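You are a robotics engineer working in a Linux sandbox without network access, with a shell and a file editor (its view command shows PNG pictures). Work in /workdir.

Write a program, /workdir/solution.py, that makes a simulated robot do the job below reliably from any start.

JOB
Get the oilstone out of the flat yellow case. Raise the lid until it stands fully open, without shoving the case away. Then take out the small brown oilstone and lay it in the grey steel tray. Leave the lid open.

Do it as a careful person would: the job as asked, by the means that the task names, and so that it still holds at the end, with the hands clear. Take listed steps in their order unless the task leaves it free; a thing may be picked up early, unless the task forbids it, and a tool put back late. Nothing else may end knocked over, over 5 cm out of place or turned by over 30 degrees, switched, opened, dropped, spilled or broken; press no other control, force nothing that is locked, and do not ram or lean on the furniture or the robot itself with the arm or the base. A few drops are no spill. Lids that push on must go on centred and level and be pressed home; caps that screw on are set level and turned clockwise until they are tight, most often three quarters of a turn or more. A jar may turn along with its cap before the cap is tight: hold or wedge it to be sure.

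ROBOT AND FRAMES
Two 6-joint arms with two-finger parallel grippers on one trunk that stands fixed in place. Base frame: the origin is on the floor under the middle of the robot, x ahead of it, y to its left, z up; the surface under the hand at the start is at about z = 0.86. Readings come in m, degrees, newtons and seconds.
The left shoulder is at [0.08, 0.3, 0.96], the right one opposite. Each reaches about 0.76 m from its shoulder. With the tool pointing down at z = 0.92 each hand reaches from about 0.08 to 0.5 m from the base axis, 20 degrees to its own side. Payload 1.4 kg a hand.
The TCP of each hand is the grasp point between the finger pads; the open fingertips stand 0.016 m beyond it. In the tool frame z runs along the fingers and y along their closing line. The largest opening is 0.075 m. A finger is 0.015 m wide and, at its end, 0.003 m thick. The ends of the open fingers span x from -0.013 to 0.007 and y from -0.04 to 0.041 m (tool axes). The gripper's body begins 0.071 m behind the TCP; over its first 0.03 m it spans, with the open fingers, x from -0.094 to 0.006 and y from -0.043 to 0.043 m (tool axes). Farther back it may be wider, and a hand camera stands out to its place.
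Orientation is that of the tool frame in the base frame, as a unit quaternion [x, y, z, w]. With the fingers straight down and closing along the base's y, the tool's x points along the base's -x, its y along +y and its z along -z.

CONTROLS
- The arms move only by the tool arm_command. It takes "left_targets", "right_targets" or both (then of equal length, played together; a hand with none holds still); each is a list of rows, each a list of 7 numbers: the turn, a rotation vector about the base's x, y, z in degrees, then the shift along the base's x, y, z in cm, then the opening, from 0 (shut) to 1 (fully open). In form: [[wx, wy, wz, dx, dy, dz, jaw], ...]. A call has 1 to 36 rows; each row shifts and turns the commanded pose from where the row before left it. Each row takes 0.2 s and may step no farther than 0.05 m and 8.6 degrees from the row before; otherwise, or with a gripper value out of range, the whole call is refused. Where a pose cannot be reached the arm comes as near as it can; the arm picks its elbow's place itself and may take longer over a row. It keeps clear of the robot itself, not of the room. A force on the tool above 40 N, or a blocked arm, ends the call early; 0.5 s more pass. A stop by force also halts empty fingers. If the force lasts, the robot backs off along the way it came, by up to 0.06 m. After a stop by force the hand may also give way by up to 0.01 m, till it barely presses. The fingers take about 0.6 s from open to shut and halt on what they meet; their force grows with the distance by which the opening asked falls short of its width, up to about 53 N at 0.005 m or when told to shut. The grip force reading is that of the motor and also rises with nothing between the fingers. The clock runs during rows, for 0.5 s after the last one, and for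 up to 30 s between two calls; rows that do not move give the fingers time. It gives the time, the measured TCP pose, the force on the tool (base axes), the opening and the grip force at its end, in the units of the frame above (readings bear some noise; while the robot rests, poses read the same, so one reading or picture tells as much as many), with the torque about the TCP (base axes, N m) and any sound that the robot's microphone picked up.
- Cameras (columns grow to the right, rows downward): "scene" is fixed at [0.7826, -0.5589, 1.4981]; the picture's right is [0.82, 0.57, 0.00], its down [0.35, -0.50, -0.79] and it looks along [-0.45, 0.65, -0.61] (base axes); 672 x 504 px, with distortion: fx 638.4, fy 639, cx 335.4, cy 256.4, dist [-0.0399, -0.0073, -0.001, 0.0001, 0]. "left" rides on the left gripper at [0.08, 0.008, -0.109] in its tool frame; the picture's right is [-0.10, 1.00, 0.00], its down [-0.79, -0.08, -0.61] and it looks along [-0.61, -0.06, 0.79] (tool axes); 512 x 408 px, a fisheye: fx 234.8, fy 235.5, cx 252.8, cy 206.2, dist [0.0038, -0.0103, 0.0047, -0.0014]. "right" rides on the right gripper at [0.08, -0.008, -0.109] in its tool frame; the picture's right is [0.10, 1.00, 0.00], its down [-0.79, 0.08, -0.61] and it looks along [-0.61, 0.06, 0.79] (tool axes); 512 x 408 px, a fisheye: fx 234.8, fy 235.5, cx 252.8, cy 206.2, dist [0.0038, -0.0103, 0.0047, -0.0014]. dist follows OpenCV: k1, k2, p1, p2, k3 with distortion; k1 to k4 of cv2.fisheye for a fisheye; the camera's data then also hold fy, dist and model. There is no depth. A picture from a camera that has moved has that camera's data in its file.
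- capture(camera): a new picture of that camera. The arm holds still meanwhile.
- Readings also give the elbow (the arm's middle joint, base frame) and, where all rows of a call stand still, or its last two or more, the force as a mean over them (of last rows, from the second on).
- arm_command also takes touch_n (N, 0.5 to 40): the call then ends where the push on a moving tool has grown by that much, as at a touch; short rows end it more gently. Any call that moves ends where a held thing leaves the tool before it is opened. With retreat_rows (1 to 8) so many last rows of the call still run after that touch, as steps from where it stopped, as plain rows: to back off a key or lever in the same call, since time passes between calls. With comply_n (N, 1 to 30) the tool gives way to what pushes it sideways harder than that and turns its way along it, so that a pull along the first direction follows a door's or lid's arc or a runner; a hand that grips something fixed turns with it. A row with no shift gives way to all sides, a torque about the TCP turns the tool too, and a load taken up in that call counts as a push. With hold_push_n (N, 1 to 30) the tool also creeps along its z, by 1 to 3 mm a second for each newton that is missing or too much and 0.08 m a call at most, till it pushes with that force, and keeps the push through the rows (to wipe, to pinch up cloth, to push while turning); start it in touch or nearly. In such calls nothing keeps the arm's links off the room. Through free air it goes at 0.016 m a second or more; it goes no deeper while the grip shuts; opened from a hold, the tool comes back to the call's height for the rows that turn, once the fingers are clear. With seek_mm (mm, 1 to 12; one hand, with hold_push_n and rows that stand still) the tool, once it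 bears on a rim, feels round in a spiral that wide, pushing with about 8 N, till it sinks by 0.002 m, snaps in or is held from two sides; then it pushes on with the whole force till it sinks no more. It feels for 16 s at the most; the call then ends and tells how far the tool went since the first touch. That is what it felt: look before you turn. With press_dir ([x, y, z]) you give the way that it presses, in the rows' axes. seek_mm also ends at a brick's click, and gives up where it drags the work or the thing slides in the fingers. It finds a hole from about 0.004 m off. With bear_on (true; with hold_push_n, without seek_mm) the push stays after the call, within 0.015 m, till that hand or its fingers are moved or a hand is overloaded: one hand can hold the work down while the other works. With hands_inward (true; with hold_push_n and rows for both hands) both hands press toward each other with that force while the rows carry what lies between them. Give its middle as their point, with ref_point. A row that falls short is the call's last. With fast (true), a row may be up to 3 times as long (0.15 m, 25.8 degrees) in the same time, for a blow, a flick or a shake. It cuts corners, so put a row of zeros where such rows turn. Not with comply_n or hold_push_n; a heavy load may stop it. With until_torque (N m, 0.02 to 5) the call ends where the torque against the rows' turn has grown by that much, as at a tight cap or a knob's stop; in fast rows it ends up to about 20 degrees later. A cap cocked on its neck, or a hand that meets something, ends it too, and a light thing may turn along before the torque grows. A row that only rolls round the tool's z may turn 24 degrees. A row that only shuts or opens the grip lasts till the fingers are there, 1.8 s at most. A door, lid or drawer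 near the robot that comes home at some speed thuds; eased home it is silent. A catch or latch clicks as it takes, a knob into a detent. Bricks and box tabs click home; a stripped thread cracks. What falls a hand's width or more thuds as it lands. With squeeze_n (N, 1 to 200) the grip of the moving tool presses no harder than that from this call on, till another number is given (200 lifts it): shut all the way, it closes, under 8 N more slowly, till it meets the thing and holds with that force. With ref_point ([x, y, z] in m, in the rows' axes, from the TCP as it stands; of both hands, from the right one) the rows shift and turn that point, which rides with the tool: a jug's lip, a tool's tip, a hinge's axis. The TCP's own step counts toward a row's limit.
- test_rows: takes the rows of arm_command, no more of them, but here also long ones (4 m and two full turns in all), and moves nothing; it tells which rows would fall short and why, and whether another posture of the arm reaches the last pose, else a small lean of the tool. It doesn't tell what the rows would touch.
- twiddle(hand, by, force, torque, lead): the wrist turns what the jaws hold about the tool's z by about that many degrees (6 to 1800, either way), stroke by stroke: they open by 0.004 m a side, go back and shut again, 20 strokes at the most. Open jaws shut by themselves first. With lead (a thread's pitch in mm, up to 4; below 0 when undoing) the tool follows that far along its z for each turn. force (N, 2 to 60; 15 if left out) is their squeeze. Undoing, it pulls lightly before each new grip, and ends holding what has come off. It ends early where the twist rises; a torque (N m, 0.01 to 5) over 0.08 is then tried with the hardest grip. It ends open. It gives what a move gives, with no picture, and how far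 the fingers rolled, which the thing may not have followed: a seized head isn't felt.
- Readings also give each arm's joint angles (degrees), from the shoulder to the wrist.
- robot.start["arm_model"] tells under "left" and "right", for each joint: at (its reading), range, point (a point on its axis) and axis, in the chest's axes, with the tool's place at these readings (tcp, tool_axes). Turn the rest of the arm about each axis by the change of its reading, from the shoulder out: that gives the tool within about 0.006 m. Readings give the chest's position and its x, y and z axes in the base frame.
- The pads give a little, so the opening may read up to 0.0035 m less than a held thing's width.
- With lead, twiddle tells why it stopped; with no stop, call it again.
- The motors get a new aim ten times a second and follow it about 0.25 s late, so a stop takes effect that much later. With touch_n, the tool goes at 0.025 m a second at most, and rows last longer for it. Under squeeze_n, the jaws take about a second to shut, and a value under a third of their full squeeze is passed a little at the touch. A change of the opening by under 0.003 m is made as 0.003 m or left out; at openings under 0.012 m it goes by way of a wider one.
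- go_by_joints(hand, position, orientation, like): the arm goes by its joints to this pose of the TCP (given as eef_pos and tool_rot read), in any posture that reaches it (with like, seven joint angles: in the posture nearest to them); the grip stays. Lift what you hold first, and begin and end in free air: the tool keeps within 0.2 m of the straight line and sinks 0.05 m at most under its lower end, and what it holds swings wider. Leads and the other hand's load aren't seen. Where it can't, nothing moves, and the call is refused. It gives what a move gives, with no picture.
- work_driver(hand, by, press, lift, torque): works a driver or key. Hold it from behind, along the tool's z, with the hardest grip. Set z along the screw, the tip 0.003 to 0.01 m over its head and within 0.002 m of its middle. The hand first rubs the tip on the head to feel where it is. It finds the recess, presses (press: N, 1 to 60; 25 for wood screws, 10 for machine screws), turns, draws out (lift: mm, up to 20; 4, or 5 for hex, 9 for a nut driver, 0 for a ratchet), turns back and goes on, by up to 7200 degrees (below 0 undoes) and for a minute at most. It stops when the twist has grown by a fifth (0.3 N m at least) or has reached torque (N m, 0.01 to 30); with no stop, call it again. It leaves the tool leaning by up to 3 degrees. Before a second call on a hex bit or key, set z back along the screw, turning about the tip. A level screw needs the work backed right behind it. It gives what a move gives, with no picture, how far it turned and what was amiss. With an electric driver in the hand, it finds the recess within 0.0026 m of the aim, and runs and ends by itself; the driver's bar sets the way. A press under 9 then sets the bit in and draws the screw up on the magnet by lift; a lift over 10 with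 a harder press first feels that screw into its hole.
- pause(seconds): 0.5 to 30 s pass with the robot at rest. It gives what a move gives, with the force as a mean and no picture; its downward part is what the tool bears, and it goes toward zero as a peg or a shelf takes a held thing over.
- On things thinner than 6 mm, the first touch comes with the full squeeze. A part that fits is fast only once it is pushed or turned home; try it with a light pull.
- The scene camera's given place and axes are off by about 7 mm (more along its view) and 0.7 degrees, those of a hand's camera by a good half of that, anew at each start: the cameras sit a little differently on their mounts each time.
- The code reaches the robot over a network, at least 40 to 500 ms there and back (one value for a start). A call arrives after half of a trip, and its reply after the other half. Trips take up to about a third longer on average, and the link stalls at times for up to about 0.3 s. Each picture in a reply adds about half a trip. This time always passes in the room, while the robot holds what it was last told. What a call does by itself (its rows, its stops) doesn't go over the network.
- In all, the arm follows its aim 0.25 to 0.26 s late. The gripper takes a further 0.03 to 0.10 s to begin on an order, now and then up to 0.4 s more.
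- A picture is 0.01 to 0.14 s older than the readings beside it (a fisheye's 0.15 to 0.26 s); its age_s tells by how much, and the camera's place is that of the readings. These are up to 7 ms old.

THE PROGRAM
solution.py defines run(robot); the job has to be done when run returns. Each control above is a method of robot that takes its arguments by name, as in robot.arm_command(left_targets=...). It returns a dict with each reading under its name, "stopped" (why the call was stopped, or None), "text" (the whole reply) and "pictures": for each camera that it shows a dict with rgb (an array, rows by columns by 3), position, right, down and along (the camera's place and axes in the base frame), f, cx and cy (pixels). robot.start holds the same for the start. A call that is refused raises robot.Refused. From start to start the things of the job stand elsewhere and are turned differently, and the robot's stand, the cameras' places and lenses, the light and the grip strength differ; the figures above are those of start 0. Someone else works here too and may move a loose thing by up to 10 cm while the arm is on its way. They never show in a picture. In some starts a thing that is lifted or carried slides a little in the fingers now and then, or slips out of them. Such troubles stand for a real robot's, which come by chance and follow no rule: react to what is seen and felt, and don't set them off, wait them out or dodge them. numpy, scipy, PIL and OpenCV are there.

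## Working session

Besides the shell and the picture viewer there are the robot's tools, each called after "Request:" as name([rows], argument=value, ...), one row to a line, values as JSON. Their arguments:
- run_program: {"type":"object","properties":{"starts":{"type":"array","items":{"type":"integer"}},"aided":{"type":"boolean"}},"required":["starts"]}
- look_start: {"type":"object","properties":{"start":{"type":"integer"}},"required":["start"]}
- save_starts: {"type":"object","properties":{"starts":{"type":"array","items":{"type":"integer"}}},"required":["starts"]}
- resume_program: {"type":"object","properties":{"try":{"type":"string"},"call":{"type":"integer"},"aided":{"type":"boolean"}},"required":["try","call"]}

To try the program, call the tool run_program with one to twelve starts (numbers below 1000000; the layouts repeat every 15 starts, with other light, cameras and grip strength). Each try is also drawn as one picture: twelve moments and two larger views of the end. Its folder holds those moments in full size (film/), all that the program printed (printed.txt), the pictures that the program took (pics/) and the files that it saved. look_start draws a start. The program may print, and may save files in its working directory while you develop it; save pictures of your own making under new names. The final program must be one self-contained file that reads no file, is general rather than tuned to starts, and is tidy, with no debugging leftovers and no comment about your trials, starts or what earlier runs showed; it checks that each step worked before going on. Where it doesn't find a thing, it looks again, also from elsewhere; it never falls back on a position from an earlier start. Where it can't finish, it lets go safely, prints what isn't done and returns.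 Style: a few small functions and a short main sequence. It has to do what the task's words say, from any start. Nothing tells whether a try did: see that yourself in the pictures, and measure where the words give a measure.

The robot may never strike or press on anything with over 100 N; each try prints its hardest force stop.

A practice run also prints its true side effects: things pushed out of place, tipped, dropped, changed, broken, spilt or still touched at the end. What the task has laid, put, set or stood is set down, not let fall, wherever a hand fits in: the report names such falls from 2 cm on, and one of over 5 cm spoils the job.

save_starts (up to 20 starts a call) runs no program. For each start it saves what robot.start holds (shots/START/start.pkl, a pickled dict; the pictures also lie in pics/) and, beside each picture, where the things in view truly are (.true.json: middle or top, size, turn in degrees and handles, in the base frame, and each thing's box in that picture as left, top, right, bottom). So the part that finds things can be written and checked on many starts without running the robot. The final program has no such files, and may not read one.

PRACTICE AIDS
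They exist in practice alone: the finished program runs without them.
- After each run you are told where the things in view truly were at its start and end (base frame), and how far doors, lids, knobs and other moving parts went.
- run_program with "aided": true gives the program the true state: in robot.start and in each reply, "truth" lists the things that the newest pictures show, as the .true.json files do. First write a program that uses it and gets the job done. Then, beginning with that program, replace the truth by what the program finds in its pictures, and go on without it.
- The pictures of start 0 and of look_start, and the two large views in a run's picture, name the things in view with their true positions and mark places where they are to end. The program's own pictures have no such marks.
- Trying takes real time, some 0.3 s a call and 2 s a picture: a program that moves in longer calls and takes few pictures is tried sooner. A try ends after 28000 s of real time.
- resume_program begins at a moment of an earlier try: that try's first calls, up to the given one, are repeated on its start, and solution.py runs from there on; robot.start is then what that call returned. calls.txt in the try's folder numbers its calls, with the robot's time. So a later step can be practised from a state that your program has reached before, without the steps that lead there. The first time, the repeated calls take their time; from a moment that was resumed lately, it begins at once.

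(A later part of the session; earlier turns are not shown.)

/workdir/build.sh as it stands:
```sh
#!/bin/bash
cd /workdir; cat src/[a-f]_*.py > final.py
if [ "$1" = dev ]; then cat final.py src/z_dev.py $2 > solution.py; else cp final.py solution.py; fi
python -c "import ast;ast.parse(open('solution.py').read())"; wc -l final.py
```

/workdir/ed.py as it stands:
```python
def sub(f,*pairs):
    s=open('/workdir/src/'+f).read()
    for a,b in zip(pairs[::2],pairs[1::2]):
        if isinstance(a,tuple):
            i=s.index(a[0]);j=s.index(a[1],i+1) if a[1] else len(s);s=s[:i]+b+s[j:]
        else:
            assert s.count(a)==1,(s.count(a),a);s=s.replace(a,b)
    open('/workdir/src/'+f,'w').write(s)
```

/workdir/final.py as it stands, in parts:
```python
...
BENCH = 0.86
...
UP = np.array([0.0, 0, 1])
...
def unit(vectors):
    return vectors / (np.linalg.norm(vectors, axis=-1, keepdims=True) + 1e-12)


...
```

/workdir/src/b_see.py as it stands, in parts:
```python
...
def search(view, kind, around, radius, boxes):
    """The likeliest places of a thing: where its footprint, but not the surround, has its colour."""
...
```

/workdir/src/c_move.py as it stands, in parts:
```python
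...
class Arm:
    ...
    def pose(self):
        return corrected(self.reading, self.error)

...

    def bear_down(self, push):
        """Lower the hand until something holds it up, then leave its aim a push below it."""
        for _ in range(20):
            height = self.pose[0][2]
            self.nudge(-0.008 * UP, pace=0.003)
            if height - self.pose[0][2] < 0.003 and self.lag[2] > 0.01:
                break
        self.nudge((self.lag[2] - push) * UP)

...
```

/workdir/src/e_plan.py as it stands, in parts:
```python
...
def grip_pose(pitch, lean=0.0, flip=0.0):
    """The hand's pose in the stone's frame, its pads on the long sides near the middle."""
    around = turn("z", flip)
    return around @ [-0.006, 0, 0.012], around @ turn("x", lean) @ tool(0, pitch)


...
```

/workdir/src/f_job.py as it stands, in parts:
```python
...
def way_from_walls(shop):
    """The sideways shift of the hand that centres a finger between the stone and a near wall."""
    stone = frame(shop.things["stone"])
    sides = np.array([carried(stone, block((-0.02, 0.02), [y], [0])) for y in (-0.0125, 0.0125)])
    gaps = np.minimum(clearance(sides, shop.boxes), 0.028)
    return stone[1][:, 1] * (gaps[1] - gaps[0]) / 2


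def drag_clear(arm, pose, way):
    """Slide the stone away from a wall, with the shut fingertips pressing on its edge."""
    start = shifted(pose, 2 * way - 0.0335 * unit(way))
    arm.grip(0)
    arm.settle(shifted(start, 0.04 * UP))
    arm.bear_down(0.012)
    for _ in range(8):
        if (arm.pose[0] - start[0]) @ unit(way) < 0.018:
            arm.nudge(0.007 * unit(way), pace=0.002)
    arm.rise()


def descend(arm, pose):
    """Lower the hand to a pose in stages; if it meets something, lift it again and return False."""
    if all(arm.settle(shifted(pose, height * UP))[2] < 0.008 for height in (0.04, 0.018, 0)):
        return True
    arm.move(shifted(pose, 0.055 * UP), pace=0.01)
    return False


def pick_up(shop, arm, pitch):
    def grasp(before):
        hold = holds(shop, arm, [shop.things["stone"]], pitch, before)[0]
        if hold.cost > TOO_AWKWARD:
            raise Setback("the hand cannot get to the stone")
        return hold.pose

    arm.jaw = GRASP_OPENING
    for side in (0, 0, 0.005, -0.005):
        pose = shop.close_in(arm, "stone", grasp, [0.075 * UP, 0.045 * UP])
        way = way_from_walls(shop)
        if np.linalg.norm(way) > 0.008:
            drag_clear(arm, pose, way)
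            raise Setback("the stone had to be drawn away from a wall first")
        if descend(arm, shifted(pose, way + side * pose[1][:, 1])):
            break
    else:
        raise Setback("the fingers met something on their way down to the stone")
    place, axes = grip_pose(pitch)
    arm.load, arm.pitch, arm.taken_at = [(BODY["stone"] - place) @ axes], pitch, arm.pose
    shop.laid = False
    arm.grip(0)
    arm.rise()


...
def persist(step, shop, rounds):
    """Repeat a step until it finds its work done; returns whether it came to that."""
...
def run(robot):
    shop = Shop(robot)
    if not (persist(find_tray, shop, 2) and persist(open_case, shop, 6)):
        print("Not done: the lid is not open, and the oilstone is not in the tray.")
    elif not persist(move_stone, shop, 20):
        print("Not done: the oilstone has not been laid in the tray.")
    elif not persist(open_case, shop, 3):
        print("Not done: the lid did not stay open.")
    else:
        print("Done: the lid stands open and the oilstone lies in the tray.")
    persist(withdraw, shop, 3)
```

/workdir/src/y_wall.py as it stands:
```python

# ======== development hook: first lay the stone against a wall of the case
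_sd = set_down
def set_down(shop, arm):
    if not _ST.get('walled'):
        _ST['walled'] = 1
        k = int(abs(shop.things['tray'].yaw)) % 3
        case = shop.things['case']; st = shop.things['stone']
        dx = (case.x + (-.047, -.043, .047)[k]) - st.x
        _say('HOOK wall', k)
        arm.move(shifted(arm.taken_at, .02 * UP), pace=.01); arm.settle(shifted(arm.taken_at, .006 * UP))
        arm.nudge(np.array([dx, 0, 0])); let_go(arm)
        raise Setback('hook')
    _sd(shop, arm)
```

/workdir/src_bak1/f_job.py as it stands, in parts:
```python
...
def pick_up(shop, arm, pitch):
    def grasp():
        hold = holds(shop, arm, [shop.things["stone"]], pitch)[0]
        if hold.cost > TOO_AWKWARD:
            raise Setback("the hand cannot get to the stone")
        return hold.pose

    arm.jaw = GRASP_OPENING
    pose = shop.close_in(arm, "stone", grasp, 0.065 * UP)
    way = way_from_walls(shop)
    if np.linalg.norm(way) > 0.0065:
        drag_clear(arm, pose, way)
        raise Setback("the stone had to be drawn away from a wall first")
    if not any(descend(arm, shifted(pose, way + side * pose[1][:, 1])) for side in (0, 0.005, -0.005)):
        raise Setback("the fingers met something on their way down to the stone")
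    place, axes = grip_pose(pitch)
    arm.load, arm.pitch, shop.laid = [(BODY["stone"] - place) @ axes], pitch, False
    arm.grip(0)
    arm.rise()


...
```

```bash
cd /workdir && python - <<'E'
from ed import sub
sub('e_plan.py','[-0.006, 0, 0.012]','[-0.006, 0, 0.008]')
sub('f_job.py','shop.boxes), 0.028)','shop.boxes), 0.026)','0.0335','0.0315','norm(way) > 0.008','norm(way) > 0.006',
 '(0.04, 0.018, 0)','(0.043, 0.021, 0)','0.055 * UP','0.06 * UP','[0.075 * UP, 0.045 * UP]','[0.08 * UP, 0.048 * UP]')
E
./build.sh dev src/y_wall.py; time python plantest.py | cut -c1-160
```

```text
926 final.py
0 right 36 pick 0.6 slack 25.9 lean 0 place 4.1 slack 29.0 lean 0 [0.52  0.011 0.   ] margin -0.116 room 0.038 1.7s
1 right 41 pick 0.6 slack 27.5 lean 0 place 7.7 slack 7.6 lean 0 [5.32e-01 1.26e-01 2.26e+02] margin 0.012 room 0.024 0.4s
2 right 36 pick 0.6 slack 25.9 lean 0 place 4.1 slack 27.2 lean 0 [0.52  0.016 0.   ] margin -0.115 room 0.042 1.5s
3 right 30 pick 0.5 slack 29.4 lean 0 place 3.9 slack 7.9 lean -8 [5.29e-01 4.90e-02 2.61e+02] margin 0.026 room 0.012 0.5s
4 right 36 pick 0.6 slack 25.9 lean 0 place 3.8 slack 21.2 lean 0 [0.52  0.032 0.   ] margin -0.126 room 0.057 2.2s
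5 right 41 pick 0.6 slack 36.4 lean 0 place 1.7 slack 12.4 lean 4 [  0.513   0.06  -16.   ] margin 0.047 room 0.020 0.5s
6 right 30 pick 0.6 slack 16.8 lean 0 place 1.3 slack 12.1 lean 0 [ 0.494  0.    96.   ] margin 0.047 room 0.027 0.6s
7 right 36 pick 1.1 slack 11.6 lean -4 place 5.3 slack 24.2 lean 0 [ 5.30e-01 -2.00e-02  1.65e+02] margin -0.131 room 0.056 1.2s
8 right 36 pick 0.6 slack 25.9 lean 0 place 4.1 slack 24.2 lean 0 [4.80e-01 3.00e-02 1.65e+02] margin -0.108 room 0.050 1.6s
9 right 12 pick 0.5 slack 25.4 lean 0 place 4.4 slack 27.4 lean 0 [ 4.3e-01 -6.7e-02  1.5e+02] margin -0.133 room 0.046 1.9s
10 right 22 pick 0.6 slack 19.3 lean 0 place 5.3 slack 28.9 lean 0 [ 4.80e-01 -3.80e-02  1.65e+02] margin -0.119 room 0.042 0.8s
11 right 41 pick 0.7 slack 14.7 lean 0 place 3.0 slack 7.9 lean 0 [ 0.515  0.143 43.   ] margin 0.026 room 0.012 2.6s
12 right 36 pick 0.6 slack 21.5 lean 0 place 1.6 slack 25.5 lean 0 [5.31e-01 3.00e-02 2.34e+02] margin 0.037 room 0.018 0.5s
13 right 41 pick 0.6 slack 36.4 lean 0 place 2.3 slack 10.3 lean 0 [ 0.512  0.113 72.   ] margin 0.037 room 0.014 0.5s
14 right 41 pick 0.7 slack 14.7 lean 0 place 2.6 slack 15.8 lean 0 [ 0.503  0.121 22.   ] margin 0.026 room 0.012 2.4s
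real	0m29.411s
user	0m27.792s
sys	0m1.623s
```

Request:
run_program(starts=[31,36,37,39,40,43], aided=true)

```text
start 31: the program ran to its end; ended at 205 s after 125 calls; force stops 0; side effects: none; picture: runs/016_start31/film.png
truly, at the start (base frame, m): electrode case lid middle [0.519, -0.15, 0.904], turned to -0.0 degrees (shut 0.0, open 110.0); oilstone middle [0.52, -0.15, 0.875], turned -90.0 degrees; arbor tray top [0.546, 0.112, 0.864], turned 136.0 degrees; yellow electrode case middle [0.52, -0.15, 0.878], turned -90.0 degrees; arbor tray middle [0.546, 0.112, 0.88], turned 136.0 degrees; left bench drawer middle [0.58, 0.28, 0.71], slid to 0.0 (shut 0.0, open 0.36); middle bench drawer middle [0.58, -0.2, 0.71], slid to 0.0 (shut 0.0, open 0.36); bright burr middle [0.71, 0.341, 0.866], slid to -0.0 (shut 0.0, open 0.003); nylon blank middle [0.71, -0.38, 0.882], turned -90.0 degrees; steel flat middle [0.71, 0.42, 0.866], turned -90.0 degrees; aluminium blank middle [0.695, -0.46, 0.882], turned -90.0 degrees; aluminium pip middle [0.695, -0.46, 0.904], slid to -0.0 (shut 0.0, open 0.005); dull burr middle [0.77, 0.341, 0.866], slid to 0.0 (shut 0.0, open 0.003); knurled nut middle [0.75, -0.15, 0.898], turned -90.0 degrees; brass blank middle [0.69, -0.55, 0.882], turned -90.0 degrees; brass pip middle [0.69, -0.55, 0.904], slid to 0.0 (shut 0.0, open 0.005)
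truly, at the end (base frame, m): electrode case lid middle [0.601, -0.152, 0.954], turned to 110.0 degrees (shut 0.0, open 110.0); oilstone middle [0.549, 0.115, 0.875], turned -166.0 degrees; arbor tray top [0.546, 0.112, 0.864], turned 136.0 degrees; yellow electrode case middle [0.511, -0.151, 0.878], turned -91.0 degrees; arbor tray middle [0.546, 0.112, 0.88], turned 136.0 degrees
truly, parts that move: electrode case lid turns from 0 (shut) to 110 (open) degrees: -0 at the start, -0 to 110 on the way, 110 at the end; left bench drawer slides from 0 (shut) to 360 (open) mm: 0 at the start, 0 to 0 on the way, 0 at the end; middle bench drawer slides from 0 (shut) to 360 (open) mm: 0 at the start, 0 to 0 on the way, 0 at the end; bright burr slides from 0 (shut) to 3 (open) mm: -0 at the start, -0 to -0 on the way, -0 at the end; aluminium pip slides from 0 (shut) to 5 (open) mm: -0 at the start, -0 to -0 on the way, -0 at the end; dull burr slides from 0 (shut) to 3 (open) mm: 0 at the start, 0 to 0 on the way, 0 at the end; brass pip slides from 0 (shut) to 5 (open) mm: 0 at the start, 0 to 0 on the way, 0 at the end; front bush slides from 0 (shut) to 16 (open) mm: 0 at the start, 0 to 0 on the way, 0 at the end
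Setback: hook.
Setback: the stone had to be drawn away from a wall first.
Done: the lid stands open and the oilstone lies in the tray.

start 36: the program ran to its end; ended at 215 s after 121 calls; force stops 0; side effects: none; picture: runs/016_start36/film.png
truly, at the start (base frame, m): electrode case lid middle [0.519, -0.25, 0.904], turned to -0.0 degrees (shut 0.0, open 110.0); oilstone middle [0.52, -0.25, 0.875], turned -90.0 degrees; arbor tray top [0.494, -0.001, 0.864], turned 96.0 degrees; yellow electrode case middle [0.52, -0.25, 0.878], turned -90.0 degrees; middle bench drawer middle [0.58, -0.3, 0.71], slid to 0.0 (shut 0.0, open 0.36); left bench drawer middle [0.58, 0.18, 0.71], slid to 0.0 (shut 0.0, open 0.36); arbor tray middle [0.494, -0.001, 0.88], turned 96.0 degrees; steel flat middle [0.71, 0.32, 0.866], turned -90.0 degrees; bright burr middle [0.71, 0.241, 0.866], slid to -0.0 (shut 0.0, open 0.003); knurled nut middle [0.75, -0.25, 0.898], turned -90.0 degrees; nylon blank middle [0.71, -0.48, 0.882], turned -90.0 degrees; nylon pip middle [0.71, -0.48, 0.904], slid to -0.0 (shut 0.0, open 0.005); fixture plate middle [0.75, -0.21, 0.882], turned -90.0 degrees; knurled nut middle [0.75, -0.17, 0.898], turned -90.0 degrees; steel flat middle [0.77, 0.32, 0.866], turned -90.0 degrees; dull burr middle [0.77, 0.241, 0.866], slid to 0.0 (shut 0.0, open 0.003)
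truly, at the end (base frame, m): electrode case lid middle [0.608, -0.251, 0.954], turned to 110.0 degrees (shut 0.0, open 110.0); oilstone middle [0.501, 0.001, 0.875], turned 96.0 degrees; arbor tray top [0.494, -0.001, 0.864], turned 96.0 degrees; yellow electrode case middle [0.517, -0.25, 0.878], turned -91.0 degrees; arbor tray middle [0.494, -0.001, 0.88], turned 96.0 degrees
truly, parts that move: electrode case lid turns from 0 (shut) to 110 (open) degrees: -0 at the start, -0 to 110 on the way, 110 at the end; middle bench drawer slides from 0 (shut) to 360 (open) mm: 0 at the start, 0 to 0 on the way, 0 at the end; left bench drawer slides from 0 (shut) to 360 (open) mm: 0 at the start, 0 to 0 on the way, 0 at the end; bright burr slides from 0 (shut) to 3 (open) mm: -0 at the start, -0 to -0 on the way, -0 at the end; nylon pip slides from 0 (shut) to 5 (open) mm: -0 at the start, -0 to -0 on the way, -0 at the end; dull burr slides from 0 (shut) to 3 (open) mm: 0 at the start, 0 to 0 on the way, 0 at the end; aluminium pip slides from 0 (shut) to 5 (open) mm: -0 at the start, -0 to -0 on the way, -0 at the end; front bush slides from 0 (shut) to 16 (open) mm: 0 at the start, 0 to 0 on the way, 0 at the end
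Setback: hook.
Setback: the stone had to be drawn away from a wall first.
Done: the lid stands open and the oilstone lies in the tray.

start 37: the program ran to its end; ended at 252 s after 153 calls; force stops 0; side effects: none; picture: runs/016_start37/film.png
truly, at the start (base frame, m): electrode case lid middle [0.569, -0.2, 0.904], turned to -0.0 degrees (shut 0.0, open 110.0); oilstone middle [0.57, -0.2, 0.875], turned -90.0 degrees; arbor tray top [0.63, 0.16, 0.864], turned -144.0 degrees; yellow electrode case middle [0.57, -0.2, 0.878], turned -90.0 degrees; arbor tray middle [0.63, 0.16, 0.88], turned -144.0 degrees; middle bench drawer middle [0.63, -0.25, 0.71], slid to 0.0 (shut 0.0, open 0.36); left bench drawer middle [0.63, 0.23, 0.71], slid to 0.0 (shut 0.0, open 0.36); bright burr middle [0.76, 0.291, 0.866], slid to -0.0 (shut 0.0, open 0.003); steel flat middle [0.76, 0.37, 0.866], turned -90.0 degrees; nylon blank middle [0.76, -0.43, 0.882], turned -90.0 degrees; nylon pip middle [0.76, -0.43, 0.904], slid to -0.0 (shut 0.0, open 0.005); aluminium blank middle [0.745, -0.51, 0.882], turned -90.0 degrees; knurled nut middle [0.8, -0.2, 0.898], turned -90.0 degrees; dull burr middle [0.82, 0.291, 0.866], slid to 0.0 (shut 0.0, open 0.003); fixture plate middle [0.8, -0.16, 0.882], turned -90.0 degrees; steel flat middle [0.82, 0.37, 0.866], turned -90.0 degrees
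truly, at the end (base frame, m): electrode case lid middle [0.674, -0.197, 0.954], turned to 110.0 degrees (shut 0.0, open 110.0); oilstone middle [0.637, 0.162, 0.875], turned -159.0 degrees; arbor tray top [0.63, 0.16, 0.864], turned -144.0 degrees; yellow electrode case middle [0.583, -0.2, 0.878], turned -88.0 degrees; arbor tray middle [0.63, 0.16, 0.88], turned -144.0 degrees
truly, parts that move: electrode case lid turns from 0 (shut) to 110 (open) degrees: -0 at the start, -0 to 110 on the way, 110 at the end; middle bench drawer slides from 0 (shut) to 360 (open) mm: 0 at the start, 0 to 0 on the way, 0 at the end; left bench drawer slides from 0 (shut) to 360 (open) mm: 0 at the start, 0 to 0 on the way, 0 at the end; bright burr slides from 0 (shut) to 3 (open) mm: -0 at the start, -0 to -0 on the way, -0 at the end; nylon pip slides from 0 (shut) to 5 (open) mm: -0 at the start, -0 to -0 on the way, -0 at the end; dull burr slides from 0 (shut) to 3 (open) mm: 0 at the start, 0 to 0 on the way, 0 at the end; front bush slides from 0 (shut) to 16 (open) mm: 0 at the start, 0 to 0 on the way, 0 at the end; press ram slides from 0 (shut) to 60 (open) mm: 0 at the start, 0 to 0 on the way, 0 at the end
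Setback: hook.
Setback: the stone had to be drawn away from a wall first.
Done: the lid stands open and the oilstone lies in the tray.

start 39: the program ran to its end; ended at 288 s after 147 calls; force stops 0; side effects: none; picture: runs/016_start39/film.png
truly, at the start (base frame, m): electrode case lid middle [0.469, -0.25, 0.904], turned to -0.0 degrees (shut 0.0, open 110.0); arbor tray top [0.53, 0.076, 0.864], turned 122.0 degrees; yellow electrode case middle [0.47, -0.25, 0.878], turned -90.0 degrees; left bench drawer middle [0.53, 0.18, 0.71], slid to 0.0 (shut 0.0, open 0.36); arbor tray middle [0.53, 0.076, 0.88], turned 122.0 degrees; steel flat middle [0.66, 0.32, 0.866], turned -90.0 degrees; middle bench drawer middle [0.53, -0.3, 0.71], slid to 0.0 (shut 0.0, open 0.36); steel flat middle [0.72, 0.32, 0.866], turned -90.0 degrees; knurled nut middle [0.7, -0.25, 0.898], turned -90.0 degrees; nylon blank middle [0.66, -0.48, 0.882], turned -90.0 degrees; nylon pip middle [0.66, -0.48, 0.904], slid to -0.0 (shut 0.0, open 0.005); fixture plate middle [0.7, -0.21, 0.882], turned -90.0 degrees; knurled nut middle [0.7, -0.17, 0.898], turned -90.0 degrees; aluminium blank middle [0.645, -0.56, 0.882], turned -90.0 degrees; aluminium pip middle [0.645, -0.56, 0.904], slid to -0.0 (shut 0.0, open 0.005); steel link middle [0.68, -0.066, 0.871], turned -90.0 degrees
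truly, at the end (base frame, m): electrode case lid middle [0.567, -0.252, 0.954], turned to 110.0 degrees (shut 0.0, open 110.0); oilstone middle [0.542, 0.066, 0.875], turned 121.0 degrees; arbor tray top [0.53, 0.076, 0.864], turned 122.0 degrees; yellow electrode case middle [0.476, -0.248, 0.878], turned -93.0 degrees; arbor tray middle [0.53, 0.076, 0.88], turned 122.0 degrees; steel flat middle [0.66, 0.32, 0.866], turned -90.0 degrees; bright burr middle [0.66, 0.241, 0.866], slid to -0.0 (shut 0.0, open 0.003); middle bench drawer middle [0.53, -0.3, 0.71], slid to 0.0 (shut 0.0, open 0.36); nylon pip middle [0.66, -0.48, 0.904], slid to -0.0 (shut 0.0, open 0.005); knurled nut middle [0.7, -0.25, 0.898], turned -90.0 degrees; left bench drawer middle [0.53, 0.18, 0.71], slid to 0.0 (shut 0.0, open 0.36)
truly, parts that move: electrode case lid turns from 0 (shut) to 110 (open) degrees: -0 at the start, -0 to 110 on the way, 110 at the end; left bench drawer slides from 0 (shut) to 360 (open) mm: 0 at the start, 0 to 0 on the way, 0 at the end; middle bench drawer slides from 0 (shut) to 360 (open) mm: 0 at the start, 0 to 0 on the way, 0 at the end; nylon pip slides from 0 (shut) to 5 (open) mm: -0 at the start, -0 to -0 on the way, -0 at the end; aluminium pip slides from 0 (shut) to 5 (open) mm: -0 at the start, -0 to -0 on the way, -0 at the end; front bush slides from 0 (shut) to 16 (open) mm: 0 at the start, 0 to 0 on the way, 0 at the end; press ram slides from 0 (shut) to 60 (open) mm: 0 at the start, 0 to 0 on the way, 0 at the end; rear bush slides from 0 (shut) to 16 (open) mm: 0 at the start, 0 to 0 on the way, 0 at the end
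Setback: hook.
Setback: the stone had to be drawn away from a wall first.
Done: the lid stands open and the oilstone lies in the tray.

start 40: the program ran to its end; ended at 199 s after 124 calls; force stops 0; side effects: none; picture: runs/016_start40/film.png
truly, at the start (base frame, m): electrode case lid middle [0.519, -0.2, 0.904], turned to -0.0 degrees (shut 0.0, open 110.0); oilstone middle [0.52, -0.2, 0.875], turned -90.0 degrees; arbor tray top [0.574, 0.124, 0.864], turned 54.0 degrees; yellow electrode case middle [0.52, -0.2, 0.878], turned -90.0 degrees; arbor tray middle [0.574, 0.124, 0.88], turned 54.0 degrees; middle bench drawer middle [0.58, -0.25, 0.71], slid to 0.0 (shut 0.0, open 0.36); left bench drawer middle [0.58, 0.23, 0.71], slid to 0.0 (shut 0.0, open 0.36); bright burr middle [0.71, 0.291, 0.866], slid to -0.0 (shut 0.0, open 0.003); steel flat middle [0.71, 0.37, 0.866], turned -90.0 degrees; nylon blank middle [0.71, -0.43, 0.882], turned -90.0 degrees; aluminium blank middle [0.695, -0.51, 0.882], turned -90.0 degrees; aluminium pip middle [0.695, -0.51, 0.904], slid to -0.0 (shut 0.0, open 0.005); knurled nut middle [0.75, -0.2, 0.898], turned -90.0 degrees; steel flat middle [0.77, 0.37, 0.866], turned -90.0 degrees; fixture plate middle [0.75, -0.16, 0.882], turned -90.0 degrees; knurled nut middle [0.75, -0.12, 0.898], turned -90.0 degrees
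truly, at the end (base frame, m): electrode case lid middle [0.598, -0.204, 0.954], turned to 110.0 degrees (shut 0.0, open 110.0); oilstone middle [0.582, 0.124, 0.875], turned -142.0 degrees; arbor tray top [0.574, 0.124, 0.864], turned 54.0 degrees; yellow electrode case middle [0.507, -0.201, 0.878], turned -92.0 degrees; arbor tray middle [0.574, 0.124, 0.88], turned 54.0 degrees
truly, parts that move: electrode case lid turns from 0 (shut) to 110 (open) degrees: -0 at the start, -0 to 110 on the way, 110 at the end; middle bench drawer slides from 0 (shut) to 360 (open) mm: 0 at the start, 0 to 0 on the way, 0 at the end; left bench drawer slides from 0 (shut) to 360 (open) mm: 0 at the start, 0 to 0 on the way, 0 at the end; bright burr slides from 0 (shut) to 3 (open) mm: -0 at the start, -0 to -0 on the way, -0 at the end; aluminium pip slides from 0 (shut) to 5 (open) mm: -0 at the start, -0 to -0 on the way, -0 at the end; brass pip slides from 0 (shut) to 5 (open) mm: 0 at the start, 0 to 0 on the way, 0 at the end; front bush slides from 0 (shut) to 16 (open) mm: 0 at the start, 0 to 0 on the way, 0 at the end; press ram slides from 0 (shut) to 60 (open) mm: 0 at the start, 0 to 0 on the way, 0 at the end
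Setback: hook.
Done: the lid stands open and the oilstone lies in the tray.

start 43: the program ran to its end; ended at 160 s after 96 calls; force stops 0; side effects: none; picture: runs/016_start43/film.png
truly, at the start (base frame, m): electrode case lid middle [0.469, -0.15, 0.904], turned to -0.0 degrees (shut 0.0, open 110.0); arbor tray top [0.512, 0.113, 0.864], turned -93.0 degrees; yellow electrode case middle [0.47, -0.15, 0.878], turned -90.0 degrees; arbor tray middle [0.512, 0.113, 0.88], turned -93.0 degrees; left bench drawer middle [0.53, 0.28, 0.71], slid to 0.0 (shut 0.0, open 0.36); middle bench drawer middle [0.53, -0.2, 0.71], slid to 0.0 (shut 0.0, open 0.36); bright burr middle [0.66, 0.341, 0.866], slid to -0.0 (shut 0.0, open 0.003); nylon blank middle [0.66, -0.38, 0.882], turned -90.0 degrees; steel flat middle [0.66, 0.42, 0.866], turned -90.0 degrees; aluminium blank middle [0.645, -0.46, 0.882], turned -90.0 degrees; aluminium pip middle [0.645, -0.46, 0.904], slid to -0.0 (shut 0.0, open 0.005); dull burr middle [0.72, 0.341, 0.866], slid to 0.0 (shut 0.0, open 0.003); knurled nut middle [0.7, -0.15, 0.898], turned -90.0 degrees; steel flat middle [0.72, 0.42, 0.866], turned -90.0 degrees; brass blank middle [0.64, -0.55, 0.882], turned -90.0 degrees; brass pip middle [0.64, -0.55, 0.904], slid to 0.0 (shut 0.0, open 0.005)
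truly, at the end (base frame, m): electrode case lid middle [0.541, -0.156, 0.954], turned to 110.0 degrees (shut 0.0, open 110.0); oilstone middle [0.515, 0.112, 0.875], turned -109.0 degrees; arbor tray top [0.512, 0.113, 0.864], turned -93.0 degrees; yellow electrode case middle [0.451, -0.152, 0.878], turned -93.0 degrees; arbor tray middle [0.512, 0.113, 0.88], turned -93.0 degrees; nylon blank middle [0.66, -0.38, 0.882], turned -90.0 degrees; bright burr middle [0.66, 0.341, 0.866], slid to -0.0 (shut 0.0, open 0.003); aluminium blank middle [0.645, -0.46, 0.882], turned -90.0 degrees; steel flat middle [0.66, 0.42, 0.866], turned -90.0 degrees; left bench drawer middle [0.53, 0.28, 0.71], slid to 0.0 (shut 0.0, open 0.36); middle bench drawer middle [0.53, -0.2, 0.71], slid to 0.0 (shut 0.0, open 0.36)
truly, parts that move: electrode case lid turns from 0 (shut) to 110 (open) degrees: -0 at the start, -0 to 110 on the way, 110 at the end; left bench drawer slides from 0 (shut) to 360 (open) mm: 0 at the start, 0 to 0 on the way, 0 at the end; middle bench drawer slides from 0 (shut) to 360 (open) mm: 0 at the start, 0 to 0 on the way, 0 at the end; bright burr slides from 0 (shut) to 3 (open) mm: -0 at the start, -0 to -0 on the way, -0 at the end; aluminium pip slides from 0 (shut) to 5 (open) mm: -0 at the start, -0 to -0 on the way, -0 at the end; dull burr slides from 0 (shut) to 3 (open) mm: 0 at the start, 0 to 0 on the way, 0 at the end; brass pip slides from 0 (shut) to 5 (open) mm: 0 at the start, 0 to 0 on the way, 0 at the end; front bush slides from 0 (shut) to 16 (open) mm: 0 at the start, 0 to 0 on the way, 0 at the end
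Setback: hook.
Done: the lid stands open and the oilstone lies in the tray.
```

```bash
cd /workdir && python summ.py '016*'; python - <<'E'
import re,glob,numpy as np
for d in sorted(glob.glob('/workdir/runs/016*')):
    last=None;out=[]
    for l in open(d+'/log.txt'):
        m=re.search(r'open \S+ case\((\S+) (\S+) .*stone\((\S+) (\S+) (\S+)',l)
        if m: last=np.array(m.groups(),float)
        if last is not None and re.search('>> (pick_up|drag|set_down)|HOOK',l): out.append('%s c%.0f gap%.0f'%(l.split()[2][:4],1000*last[0],57-12.5-1000*abs(last[2]-last[0])))
    print(d[-7:],' | '.join(out))
E
```

```text
016_start31 lid |pick r41 [51]off0 rel(r4 a2) |pick l41 |drag l ![86]n away from a wall first |pick r41 [99]off1 rel(r4 a8) || lag lid 14 case 0/9 [108, 108] t0.69#30 c0.61#8 s0.68#17
016_start36 lid |pick r30 [50]off4 rel(r4 a2) |pick r36 |drag r ![86]n away from a wall first |pick r22 [97]off3 slid22 rel(r4 a4) || lag lid 15 case 0/3 [108, 109] t0.73#28 c0.59#8 s0.67#17
016_start37 lid |pick r36 [51]off1 rel(r4 a9) |pick r30 |drag r ![83]n away from a wall first |pick r41 [98]off5 rel(r0 a0) |pick l41 [130]off2 rel(r4 a2) || lag lid 16 case 0/13 [107, 109] t0.69#38 c0.62#8 s0.55#37
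016_start39 lid |pick r12 [52]off2 rel(r4 a3) |pick r36 |drag r ![87]n away from a wall first |pick r22 [101]off0 rel(r1 a1) |pick l30 [128]off2 rel(r4 a1) || lag lid 12 case 0/6 [108, 108] t0.67#28 c0.60#8 s0.62#37
016_start40 lid |pick r41 [52]off1 rel(r4 a2) |pick r41 [77]off10 rel(r0 a1) |pick l36 [106]off1 rel(r4 a2) || lag lid 13 case 0/13 [110, 111] t0.68#32 c0.60#8 s0.56#31
016_start43 lid |pick r41 [51]off1 rel(r4 a2) |pick r41 [74]off11 rel(r4 a3) || lag lid 13 case 0/19 [109, 109] t0.70#22 c0.59#8 s0.63#17
start31 pick c520 gap44 | wall c520 gap42 | pick c510 gap14 | drag c510 gap14 | pick c511 gap33 | set_ c511 gap29
start36 pick c520 gap44 | wall c520 gap36 | pick c516 gap12 | drag c516 gap12 | pick c517 gap42 | set_ c517 gap35
start37 pick c570 gap44 | wall c570 gap44 | pick c583 gap8 | drag c583 gap8 | pick c583 gap36 | set_ c583 gap35 | pick c583 gap7 | set_ c583 gap3
start39 pick c470 gap25 | wall c472 gap21 | pick c462 gap13 | drag c462 gap13 | pick c476 gap34 | set_ c476 gap31 | pick c476 gap1 | set_ c476 gap-3
start40 pick c520 gap44 | wall c520 gap44 | pick c507 gap15 | set_ c507 gap11 | pick c507 gap-3 | set_ c507 gap-7
start43 pick c470 gap44 | wall c470 gap42 | pick c451 gap14 | set_ c451 gap8
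```

```bash
cd /workdir && for s in 39 31 37; do echo == $s; sed -n '/>> drag_clear/,/!! Setback/p' runs/016_start$s/log.txt | sed 's/slack [0-9.]* open [0-9.]* //; s/ a110 r[-0-9.]*//' | cut -c1-130 | tail -n +4; done
```

```text
== 39
[71]    r 1 pose [ 0.415 -0.228  0.062] [-8. 35. 76.] lag [ 3. -2. -2.] case(0.462 -0.250 0) stone(0.431 -0.228 -89 a0 r0.004)
[72]    r 1 pose [ 0.413 -0.228  0.062] [-8. 35. 76.] lag [ 3. -2. -2.] case(0.462 -0.250 0) stone(0.431 -0.228 -89 a0 r0.004)
[73]    r 3 pose [ 0.413 -0.228  0.057] [-8. 35. 76.] lag [ 3. -2. -0.] case(0.462 -0.250 0) stone(0.431 -0.228 -89 a0 r0.004)
[74]    r 3 pose [ 0.414 -0.228  0.051] [-8. 35. 76.] lag [ 3. -2.  2.] case(0.462 -0.250 0) stone(0.431 -0.228 -89 a0 r0.004)
[75]    r 3 pose [ 0.414 -0.227  0.045] [-9. 35. 76.] lag [ 4. -1.  4.] case(0.462 -0.250 0) stone(0.431 -0.228 -89 a0 r0.004)
[76]    r 3 pose [ 0.414 -0.228  0.037] [-9. 35. 76.] lag [ 4. -2.  4.] case(0.462 -0.250 0) stone(0.431 -0.228 -89 a0 r0.004)
[77]    r 3 pose [ 0.414 -0.228  0.03 ] [-9. 35. 76.] lag [ 3. -2.  5.] case(0.462 -0.250 0) stone(0.432 -0.228 -89 a0 r0.004)
[78]    r 3 pose [ 0.416 -0.228  0.025] [-9. 35. 76.] lag [ 6. -2.  8.] case(0.462 -0.250 0) stone(0.435 -0.227 -87 a0 r0.004)
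[79]    r 3 pose [ 0.416 -0.227  0.024] [-10.  35.  76.] lag [ 6. -1. 16.] case(0.462 -0.250 0) stone(0.436 -0.227 -87 a0 r0.004)
[80]    r 1 pose [ 0.416 -0.227  0.025] [-10.  35.  76.] lag [ 6. -1. 12.] case(0.462 -0.250 0) stone(0.436 -0.227 -87 a0 r0.004)
[81]    r 4 pose [ 0.416 -0.227  0.024] [-9. 35. 75.] lag [-1. -1. 12.] case(0.462 -0.250 0) stone(0.436 -0.227 -87 a0 r0.004)
[82]    r 4 pose [ 0.417 -0.227  0.024] [-8. 36. 75.] lag [-7. -1. 12.] case(0.462 -0.250 0) stone(0.437 -0.227 -87 a0 r0.004)
[83]    r 4 pose [ 0.418 -0.227  0.024] [-6. 36. 75.] lag [-13.  -1.  11.] case(0.462 -0.250 0) stone(0.437 -0.227 -87 a0 r0.004)
[84]    r 4 pose [ 0.421 -0.226  0.024] [-5. 36. 75.] lag [-18.  -1.  11.] case(0.465 -0.249 0) stone(0.440 -0.226 -87 a0 r0.004)
[85]    r 4 pose [ 0.427 -0.224  0.024] [-5. 37. 75.] lag [-18.   1.  11.] case(0.470 -0.248 -2) stone(0.447 -0.225 -88 a0 r0.004)
[86]    r 4 pose [ 0.436 -0.224  0.023] [-6. 37. 75.] lag [-17.   2.  11.] case(0.476 -0.248 -3) stone(0.455 -0.224 -88 a0 r0.004)
[87]    r 9 pose [ 0.452 -0.225  0.109] [-7. 36. 76.] lag [ 0.  1. -6.] case(0.476 -0.248 -3) stone(0.465 -0.224 -86 a0 r0.004)
[87] !! Setback pick_up the stone had to be drawn away from a wall first
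== 31
[73]    l 1 pose [ 0.459 -0.157  0.061] [-36. -21. -38.] lag [-0.  2. -9.] case(0.510 -0.150 -1) stone(0.480 -0.151 -91 a0 r0.004)
[74]    l 3 pose [ 0.459 -0.157  0.054] [-36. -21. -38.] lag [ 0.  2. -8.] case(0.510 -0.150 -1) stone(0.480 -0.151 -91 a0 r0.004)
[75]    l 3 pose [ 0.459 -0.157  0.046] [-36. -21. -38.] lag [-0.  2. -8.] case(0.510 -0.150 -1) stone(0.480 -0.151 -91 a0 r0.004)
[76]    l 3 pose [ 0.458 -0.156  0.036] [-36. -21. -38.] lag [ -0.   3. -10.] case(0.510 -0.150 -1) stone(0.480 -0.151 -91 a0 r0.0
[77]    l 3 pose [ 0.459 -0.158  0.034] [-37. -21. -38.] lag [ 0.  0. -4.] case(0.510 -0.150 -1) stone(0.481 -0.151 -92 a0 r0.004)
[78]    l 3 pose [ 0.462 -0.16   0.031] [-38. -21. -38.] lag [ 3. -1.  1.] case(0.510 -0.150 -1) stone(0.484 -0.152 -93 a0 r0.004)
[79]    l 3 pose [ 0.464 -0.162  0.029] [-38. -21. -38.] lag [ 5. -3.  6.] case(0.510 -0.150 -1) stone(0.486 -0.153 -94 a0 r0.004)
[80]    l 3 pose [ 0.465 -0.163  0.027] [-39. -21. -38.] lag [ 6. -4. 13.] case(0.510 -0.150 -1) stone(0.487 -0.153 -94 a0 r0.004)
[81]    l 1 pose [ 0.465 -0.163  0.027] [-39. -21. -38.] lag [ 6. -4. 12.] case(0.510 -0.150 -1) stone(0.487 -0.153 -94 a0 r0.004)
[82]    l 4 pose [ 0.467 -0.161  0.027] [-38. -21. -38.] lag [ 1. -2. 12.] case(0.510 -0.150 -1) stone(0.488 -0.153 -95 a0 r0.004)
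[83]    l 4 pose [ 0.47  -0.161  0.027] [-38. -22. -38.] lag [-3. -2. 12.] case(0.510 -0.150 -1) stone(0.490 -0.153 -95 a0 r0.004)
[84]    l 4 pose [ 0.475 -0.163  0.027] [-38. -22. -38.] lag [-5. -4. 12.] case(0.510 -0.151 -1) stone(0.494 -0.154 -97 a0 r0.004)
[85]    l 4 pose [ 0.48  -0.164  0.026] [-37. -23. -38.] lag [-7. -5. 11.] case(0.511 -0.151 -1) stone(0.499 -0.155 -98 a0 r0.004)
[86]    l 9 pose [ 0.487 -0.159  0.109] [-42. -22. -39.] lag [-0.  0. -6.] case(0.511 -0.151 -1) stone(0.500 -0.155 -98 a0 r0.004)
[86] !! Setback pick_up the stone had to be drawn away from a wall first
== 37
[69]    r 2 pose [ 0.633 -0.201  0.056] [-22.  27.  80.] lag [-4.  1. -4.] case(0.583 -0.200 2) stone(0.619 -0.196 -89 a0 r0.004)
[70]    r 1 pose [ 0.637 -0.2    0.071] [-23.  27.  80.] lag [-1.  2.  7.] case(0.583 -0.200 2) stone(0.619 -0.196 -89 a0 r0.004)
[71]    r 1 pose [ 0.636 -0.2    0.059] [-23.  27.  80.] lag [-1.  2.  0.] case(0.583 -0.200 2) stone(0.619 -0.196 -89 a0 r0.004)
[72]    r 3 pose [ 0.634 -0.201  0.044] [-22.  27.  80.] lag [-3.  1. -7.] case(0.583 -0.200 2) stone(0.619 -0.196 -89 a0 r0.004)
[73]    r 3 pose [ 0.634 -0.201  0.036] [-22.  27.  80.] lag [-3.  1. -7.] case(0.583 -0.200 2) stone(0.619 -0.196 -89 a0 r0.004)
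[74]    r 3 pose [ 0.636 -0.2    0.034] [-22.  27.  80.] lag [-1.  2. -1.] case(0.583 -0.200 2) stone(0.619 -0.196 -89 a0 r0.004)
[75]    r 3 pose [ 0.635 -0.201  0.034] [-23.  27.  80.] lag [-2.  1.  7.] case(0.583 -0.200 2) stone(0.619 -0.196 -89 a0 r0.004)
[76]    r 3 pose [ 0.635 -0.201  0.033] [-23.  27.  80.] lag [-2.  1. 14.] case(0.583 -0.200 2) stone(0.619 -0.196 -89 a0 r0.004)
[77]    r 1 pose [ 0.635 -0.2    0.033] [-23.  27.  80.] lag [-2.  2. 12.] case(0.583 -0.200 2) stone(0.619 -0.196 -89 a0 r0.004)
[78]    r 4 pose [ 0.634 -0.2    0.033] [-24.  27.  80.] lag [ 4.  2. 12.] case(0.583 -0.200 2) stone(0.619 -0.196 -89 a0 r0.004)
[79]    r 4 pose [ 0.633 -0.199  0.034] [-26.  27.  80.] lag [10.  3. 13.] case(0.583 -0.200 2) stone(0.618 -0.196 -89 a0 r0.004)
[80]    r 4 pose [ 0.631 -0.2    0.034] [-26.  27.  80.] lag [15.  2. 13.] case(0.583 -0.200 2) stone(0.616 -0.197 -89 a0 r0.004)
[81]    r 4 pose [ 0.624 -0.2    0.034] [-26.  27.  80.] lag [14.  3. 13.] case(0.583 -0.200 2) stone(0.610 -0.197 -90 a0 r0.004)
[82]    r 4 pose [ 0.617 -0.199  0.035] [-27.  27.  80.] lag [15.  3. 14.] case(0.583 -0.200 2) stone(0.604 -0.197 -90 a0 r0.004)
[83]    r 8 pose [ 0.601 -0.201  0.12 ] [-24.  27.  80.] lag [-1.  2.  5.] case(0.583 -0.200 2) stone(0.591 -0.197 -92 a0 r0.004)
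[83] !! Setback pick_up the stone had to be drawn away from a wall first
```

```bash
cd /workdir && python - <<'E'
from ed import sub
sub('c_move.py','def bear_down(self, push):','def bear_down(self, push, lowest=BENCH):',
'''            height = self.pose[0][2]
''','''            height = self.pose[0][2]
            if height < lowest:
                return
''')
sub('f_job.py','arm.bear_down(0.012)','arm.bear_down(0.012, lowest=pose[0][2] + 0.009)','unit(way) < 0.018','unit(way) < 0.015',
'with the shut fingertips pressing on its edge.','with the shut fingertips on its edge or behind it.',
'''    persist(withdraw, shop, 3)
''','''    if not persist(withdraw, shop, 3):
        print("Not done: the hands could not be drawn clear.")
''')
E
./build.sh; awk 'length>100{print FILENAME":"FNR": "$0}' src/[a-f]_*.py; python -m pyflakes final.py; python -m pycodestyle --max-line-length=100 final.py | grep -v E501; for f in src/[a-f]_*.py; do head -2 $f | cat -A | cut -c1-40; tail -2 $f | cat -A | cut -c1-40; done
```

```text
929 final.py
src/a_shapes.py:178:     """Points all over the hand: first on the fingers, then on the body, the wrist and the camera."""
src/b_see.py:25:             "tray": ramp(warm, 0.07, -0.03) * ramp(rust, -0.09, -0.05) * (1 - 0.6 * ramp(light, 0.8, 2.2)),
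src/b_see.py:77:                 cv2.fillConvexPoly(blind, cv2.convexHull(np.int32(self.project(part, (0, 0, 0)))), 1)
src/b_see.py:95:     """The likeliest places of a thing: where its footprint, but not the surround, has its colour."""
src/b_see.py:145:             bare = [all(cv2.pointPolygonTest(flat[other], (spot + far * outward).tolist(), False) < 0
src/b_see.py:165:     drop = np.lib.stride_tricks.sliding_window_view(profile, 25, axis=1) @ np.r_[inside, 0, -inside[::-1]]
src/b_see.py:171:     colours = np.nan_to_num(sample(view.rgb, pixels[:, None] + across[..., None] * normals[:, None]))
src/b_see.py:181:     colour = "brown" if guess.rise else guess.kind           # in a container, only the stone is brown
src/b_see.py:217:         places = [place._replace(angle=angle, rise=FLOOR * any(margin(place, o) > -0.012 for o in others))
src/b_see.py:231:     return sorted(fits, key=lambda seen: (0.4 - seen.quality) * seen.size + 8 * bool(seen.thing.angle)
src/c_move.py:68:         return np.min([11.75 - pitch - forearm, 88 - abs(lean), 118 - abs(roll), 300 * (1 - stretch)], 0)
src/c_move.py:71:         """Poses up to the goal, bowed toward the robot, and pitched outward where reach needs it."""
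src/c_move.py:73:         count = int(max(np.linalg.norm((end - start)[:3]) / pace, np.linalg.norm((end - start)[3:]) / 6))
src/c_move.py:86:         paths = [self.path(goal, pace, detour) for detour in (0, 0.02, 0.04, 0.07) if boxes or not detour]
src/c_move.py:87:         path = max(paths, key=lambda poses: min(clearance(carried(poses, points), boxes).min(), 0.025))
src/c_move.py:145:         """Hold the hand where its camera overlooks a thing; turned sideways, it sees the lid too."""
src/c_move.py:148:         pose = self.base + turn("z", heading) @ [out, 0, BENCH + 0.14 - self.base[2]], tool(heading, 25)
src/d_find.py:29:         """Update a thing from a hand's picture, if it shows; containers near the stone steady its fit."""
src/d_find.py:54:         views = [View(scene, scene["position"], (0.006, 0.5, 0.5))] + [arm.view() for arm in self.arms]
src/d_find.py:57:         found = [seen for view in views for seen in sightings(view, last, 0.45, self.things.values())
src/d_find.py:58:                  if seen.quality > 0.3 and any(arm.bearing(seen.thing[1:3])[0] < 0.7 for arm in self.arms)]
src/e_plan.py:34:     return {stone: (0.03 / margin(stone, tray)) ** 2 for stone in stones if margin(stone, tray) > 0.01}
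src/e_plan.py:42:     for dx, y, yaw in product((-0.04, -0.02, 0), np.linspace(case.y, tray.y, 17), range(0, 180, 15)):
src/e_plan.py:47:             wood = [sample(view.maps["wood"], view.project(ground[None])) for view in shop.overviews]
src/e_plan.py:48:             rests[stone] = (0.012 / room) ** 2 - 8 * dx + 5 * (1 - np.nan_to_num(wood).max(0).mean())
"""Open the yellow case and lay the oils
$
    return [np.vstack(hand_parts(opening
$
# --------------------------------------
$
                  + 200 * np.clip(gap(fr
$
$
# --------------------------------------
                self.nudge((short + max(
$
$
# --------------------------------------
        raise Setback(f"the {kind} does 
$
$
# --------------------------------------
    return min(costs, key=costs.get)$
$
$
# --------------------------------------
    if not persist(withdraw, shop, 3):$
        print("Not done: the hands could
python3.13: No module named pyflakes
python3.13: No module named pycodestyle
```

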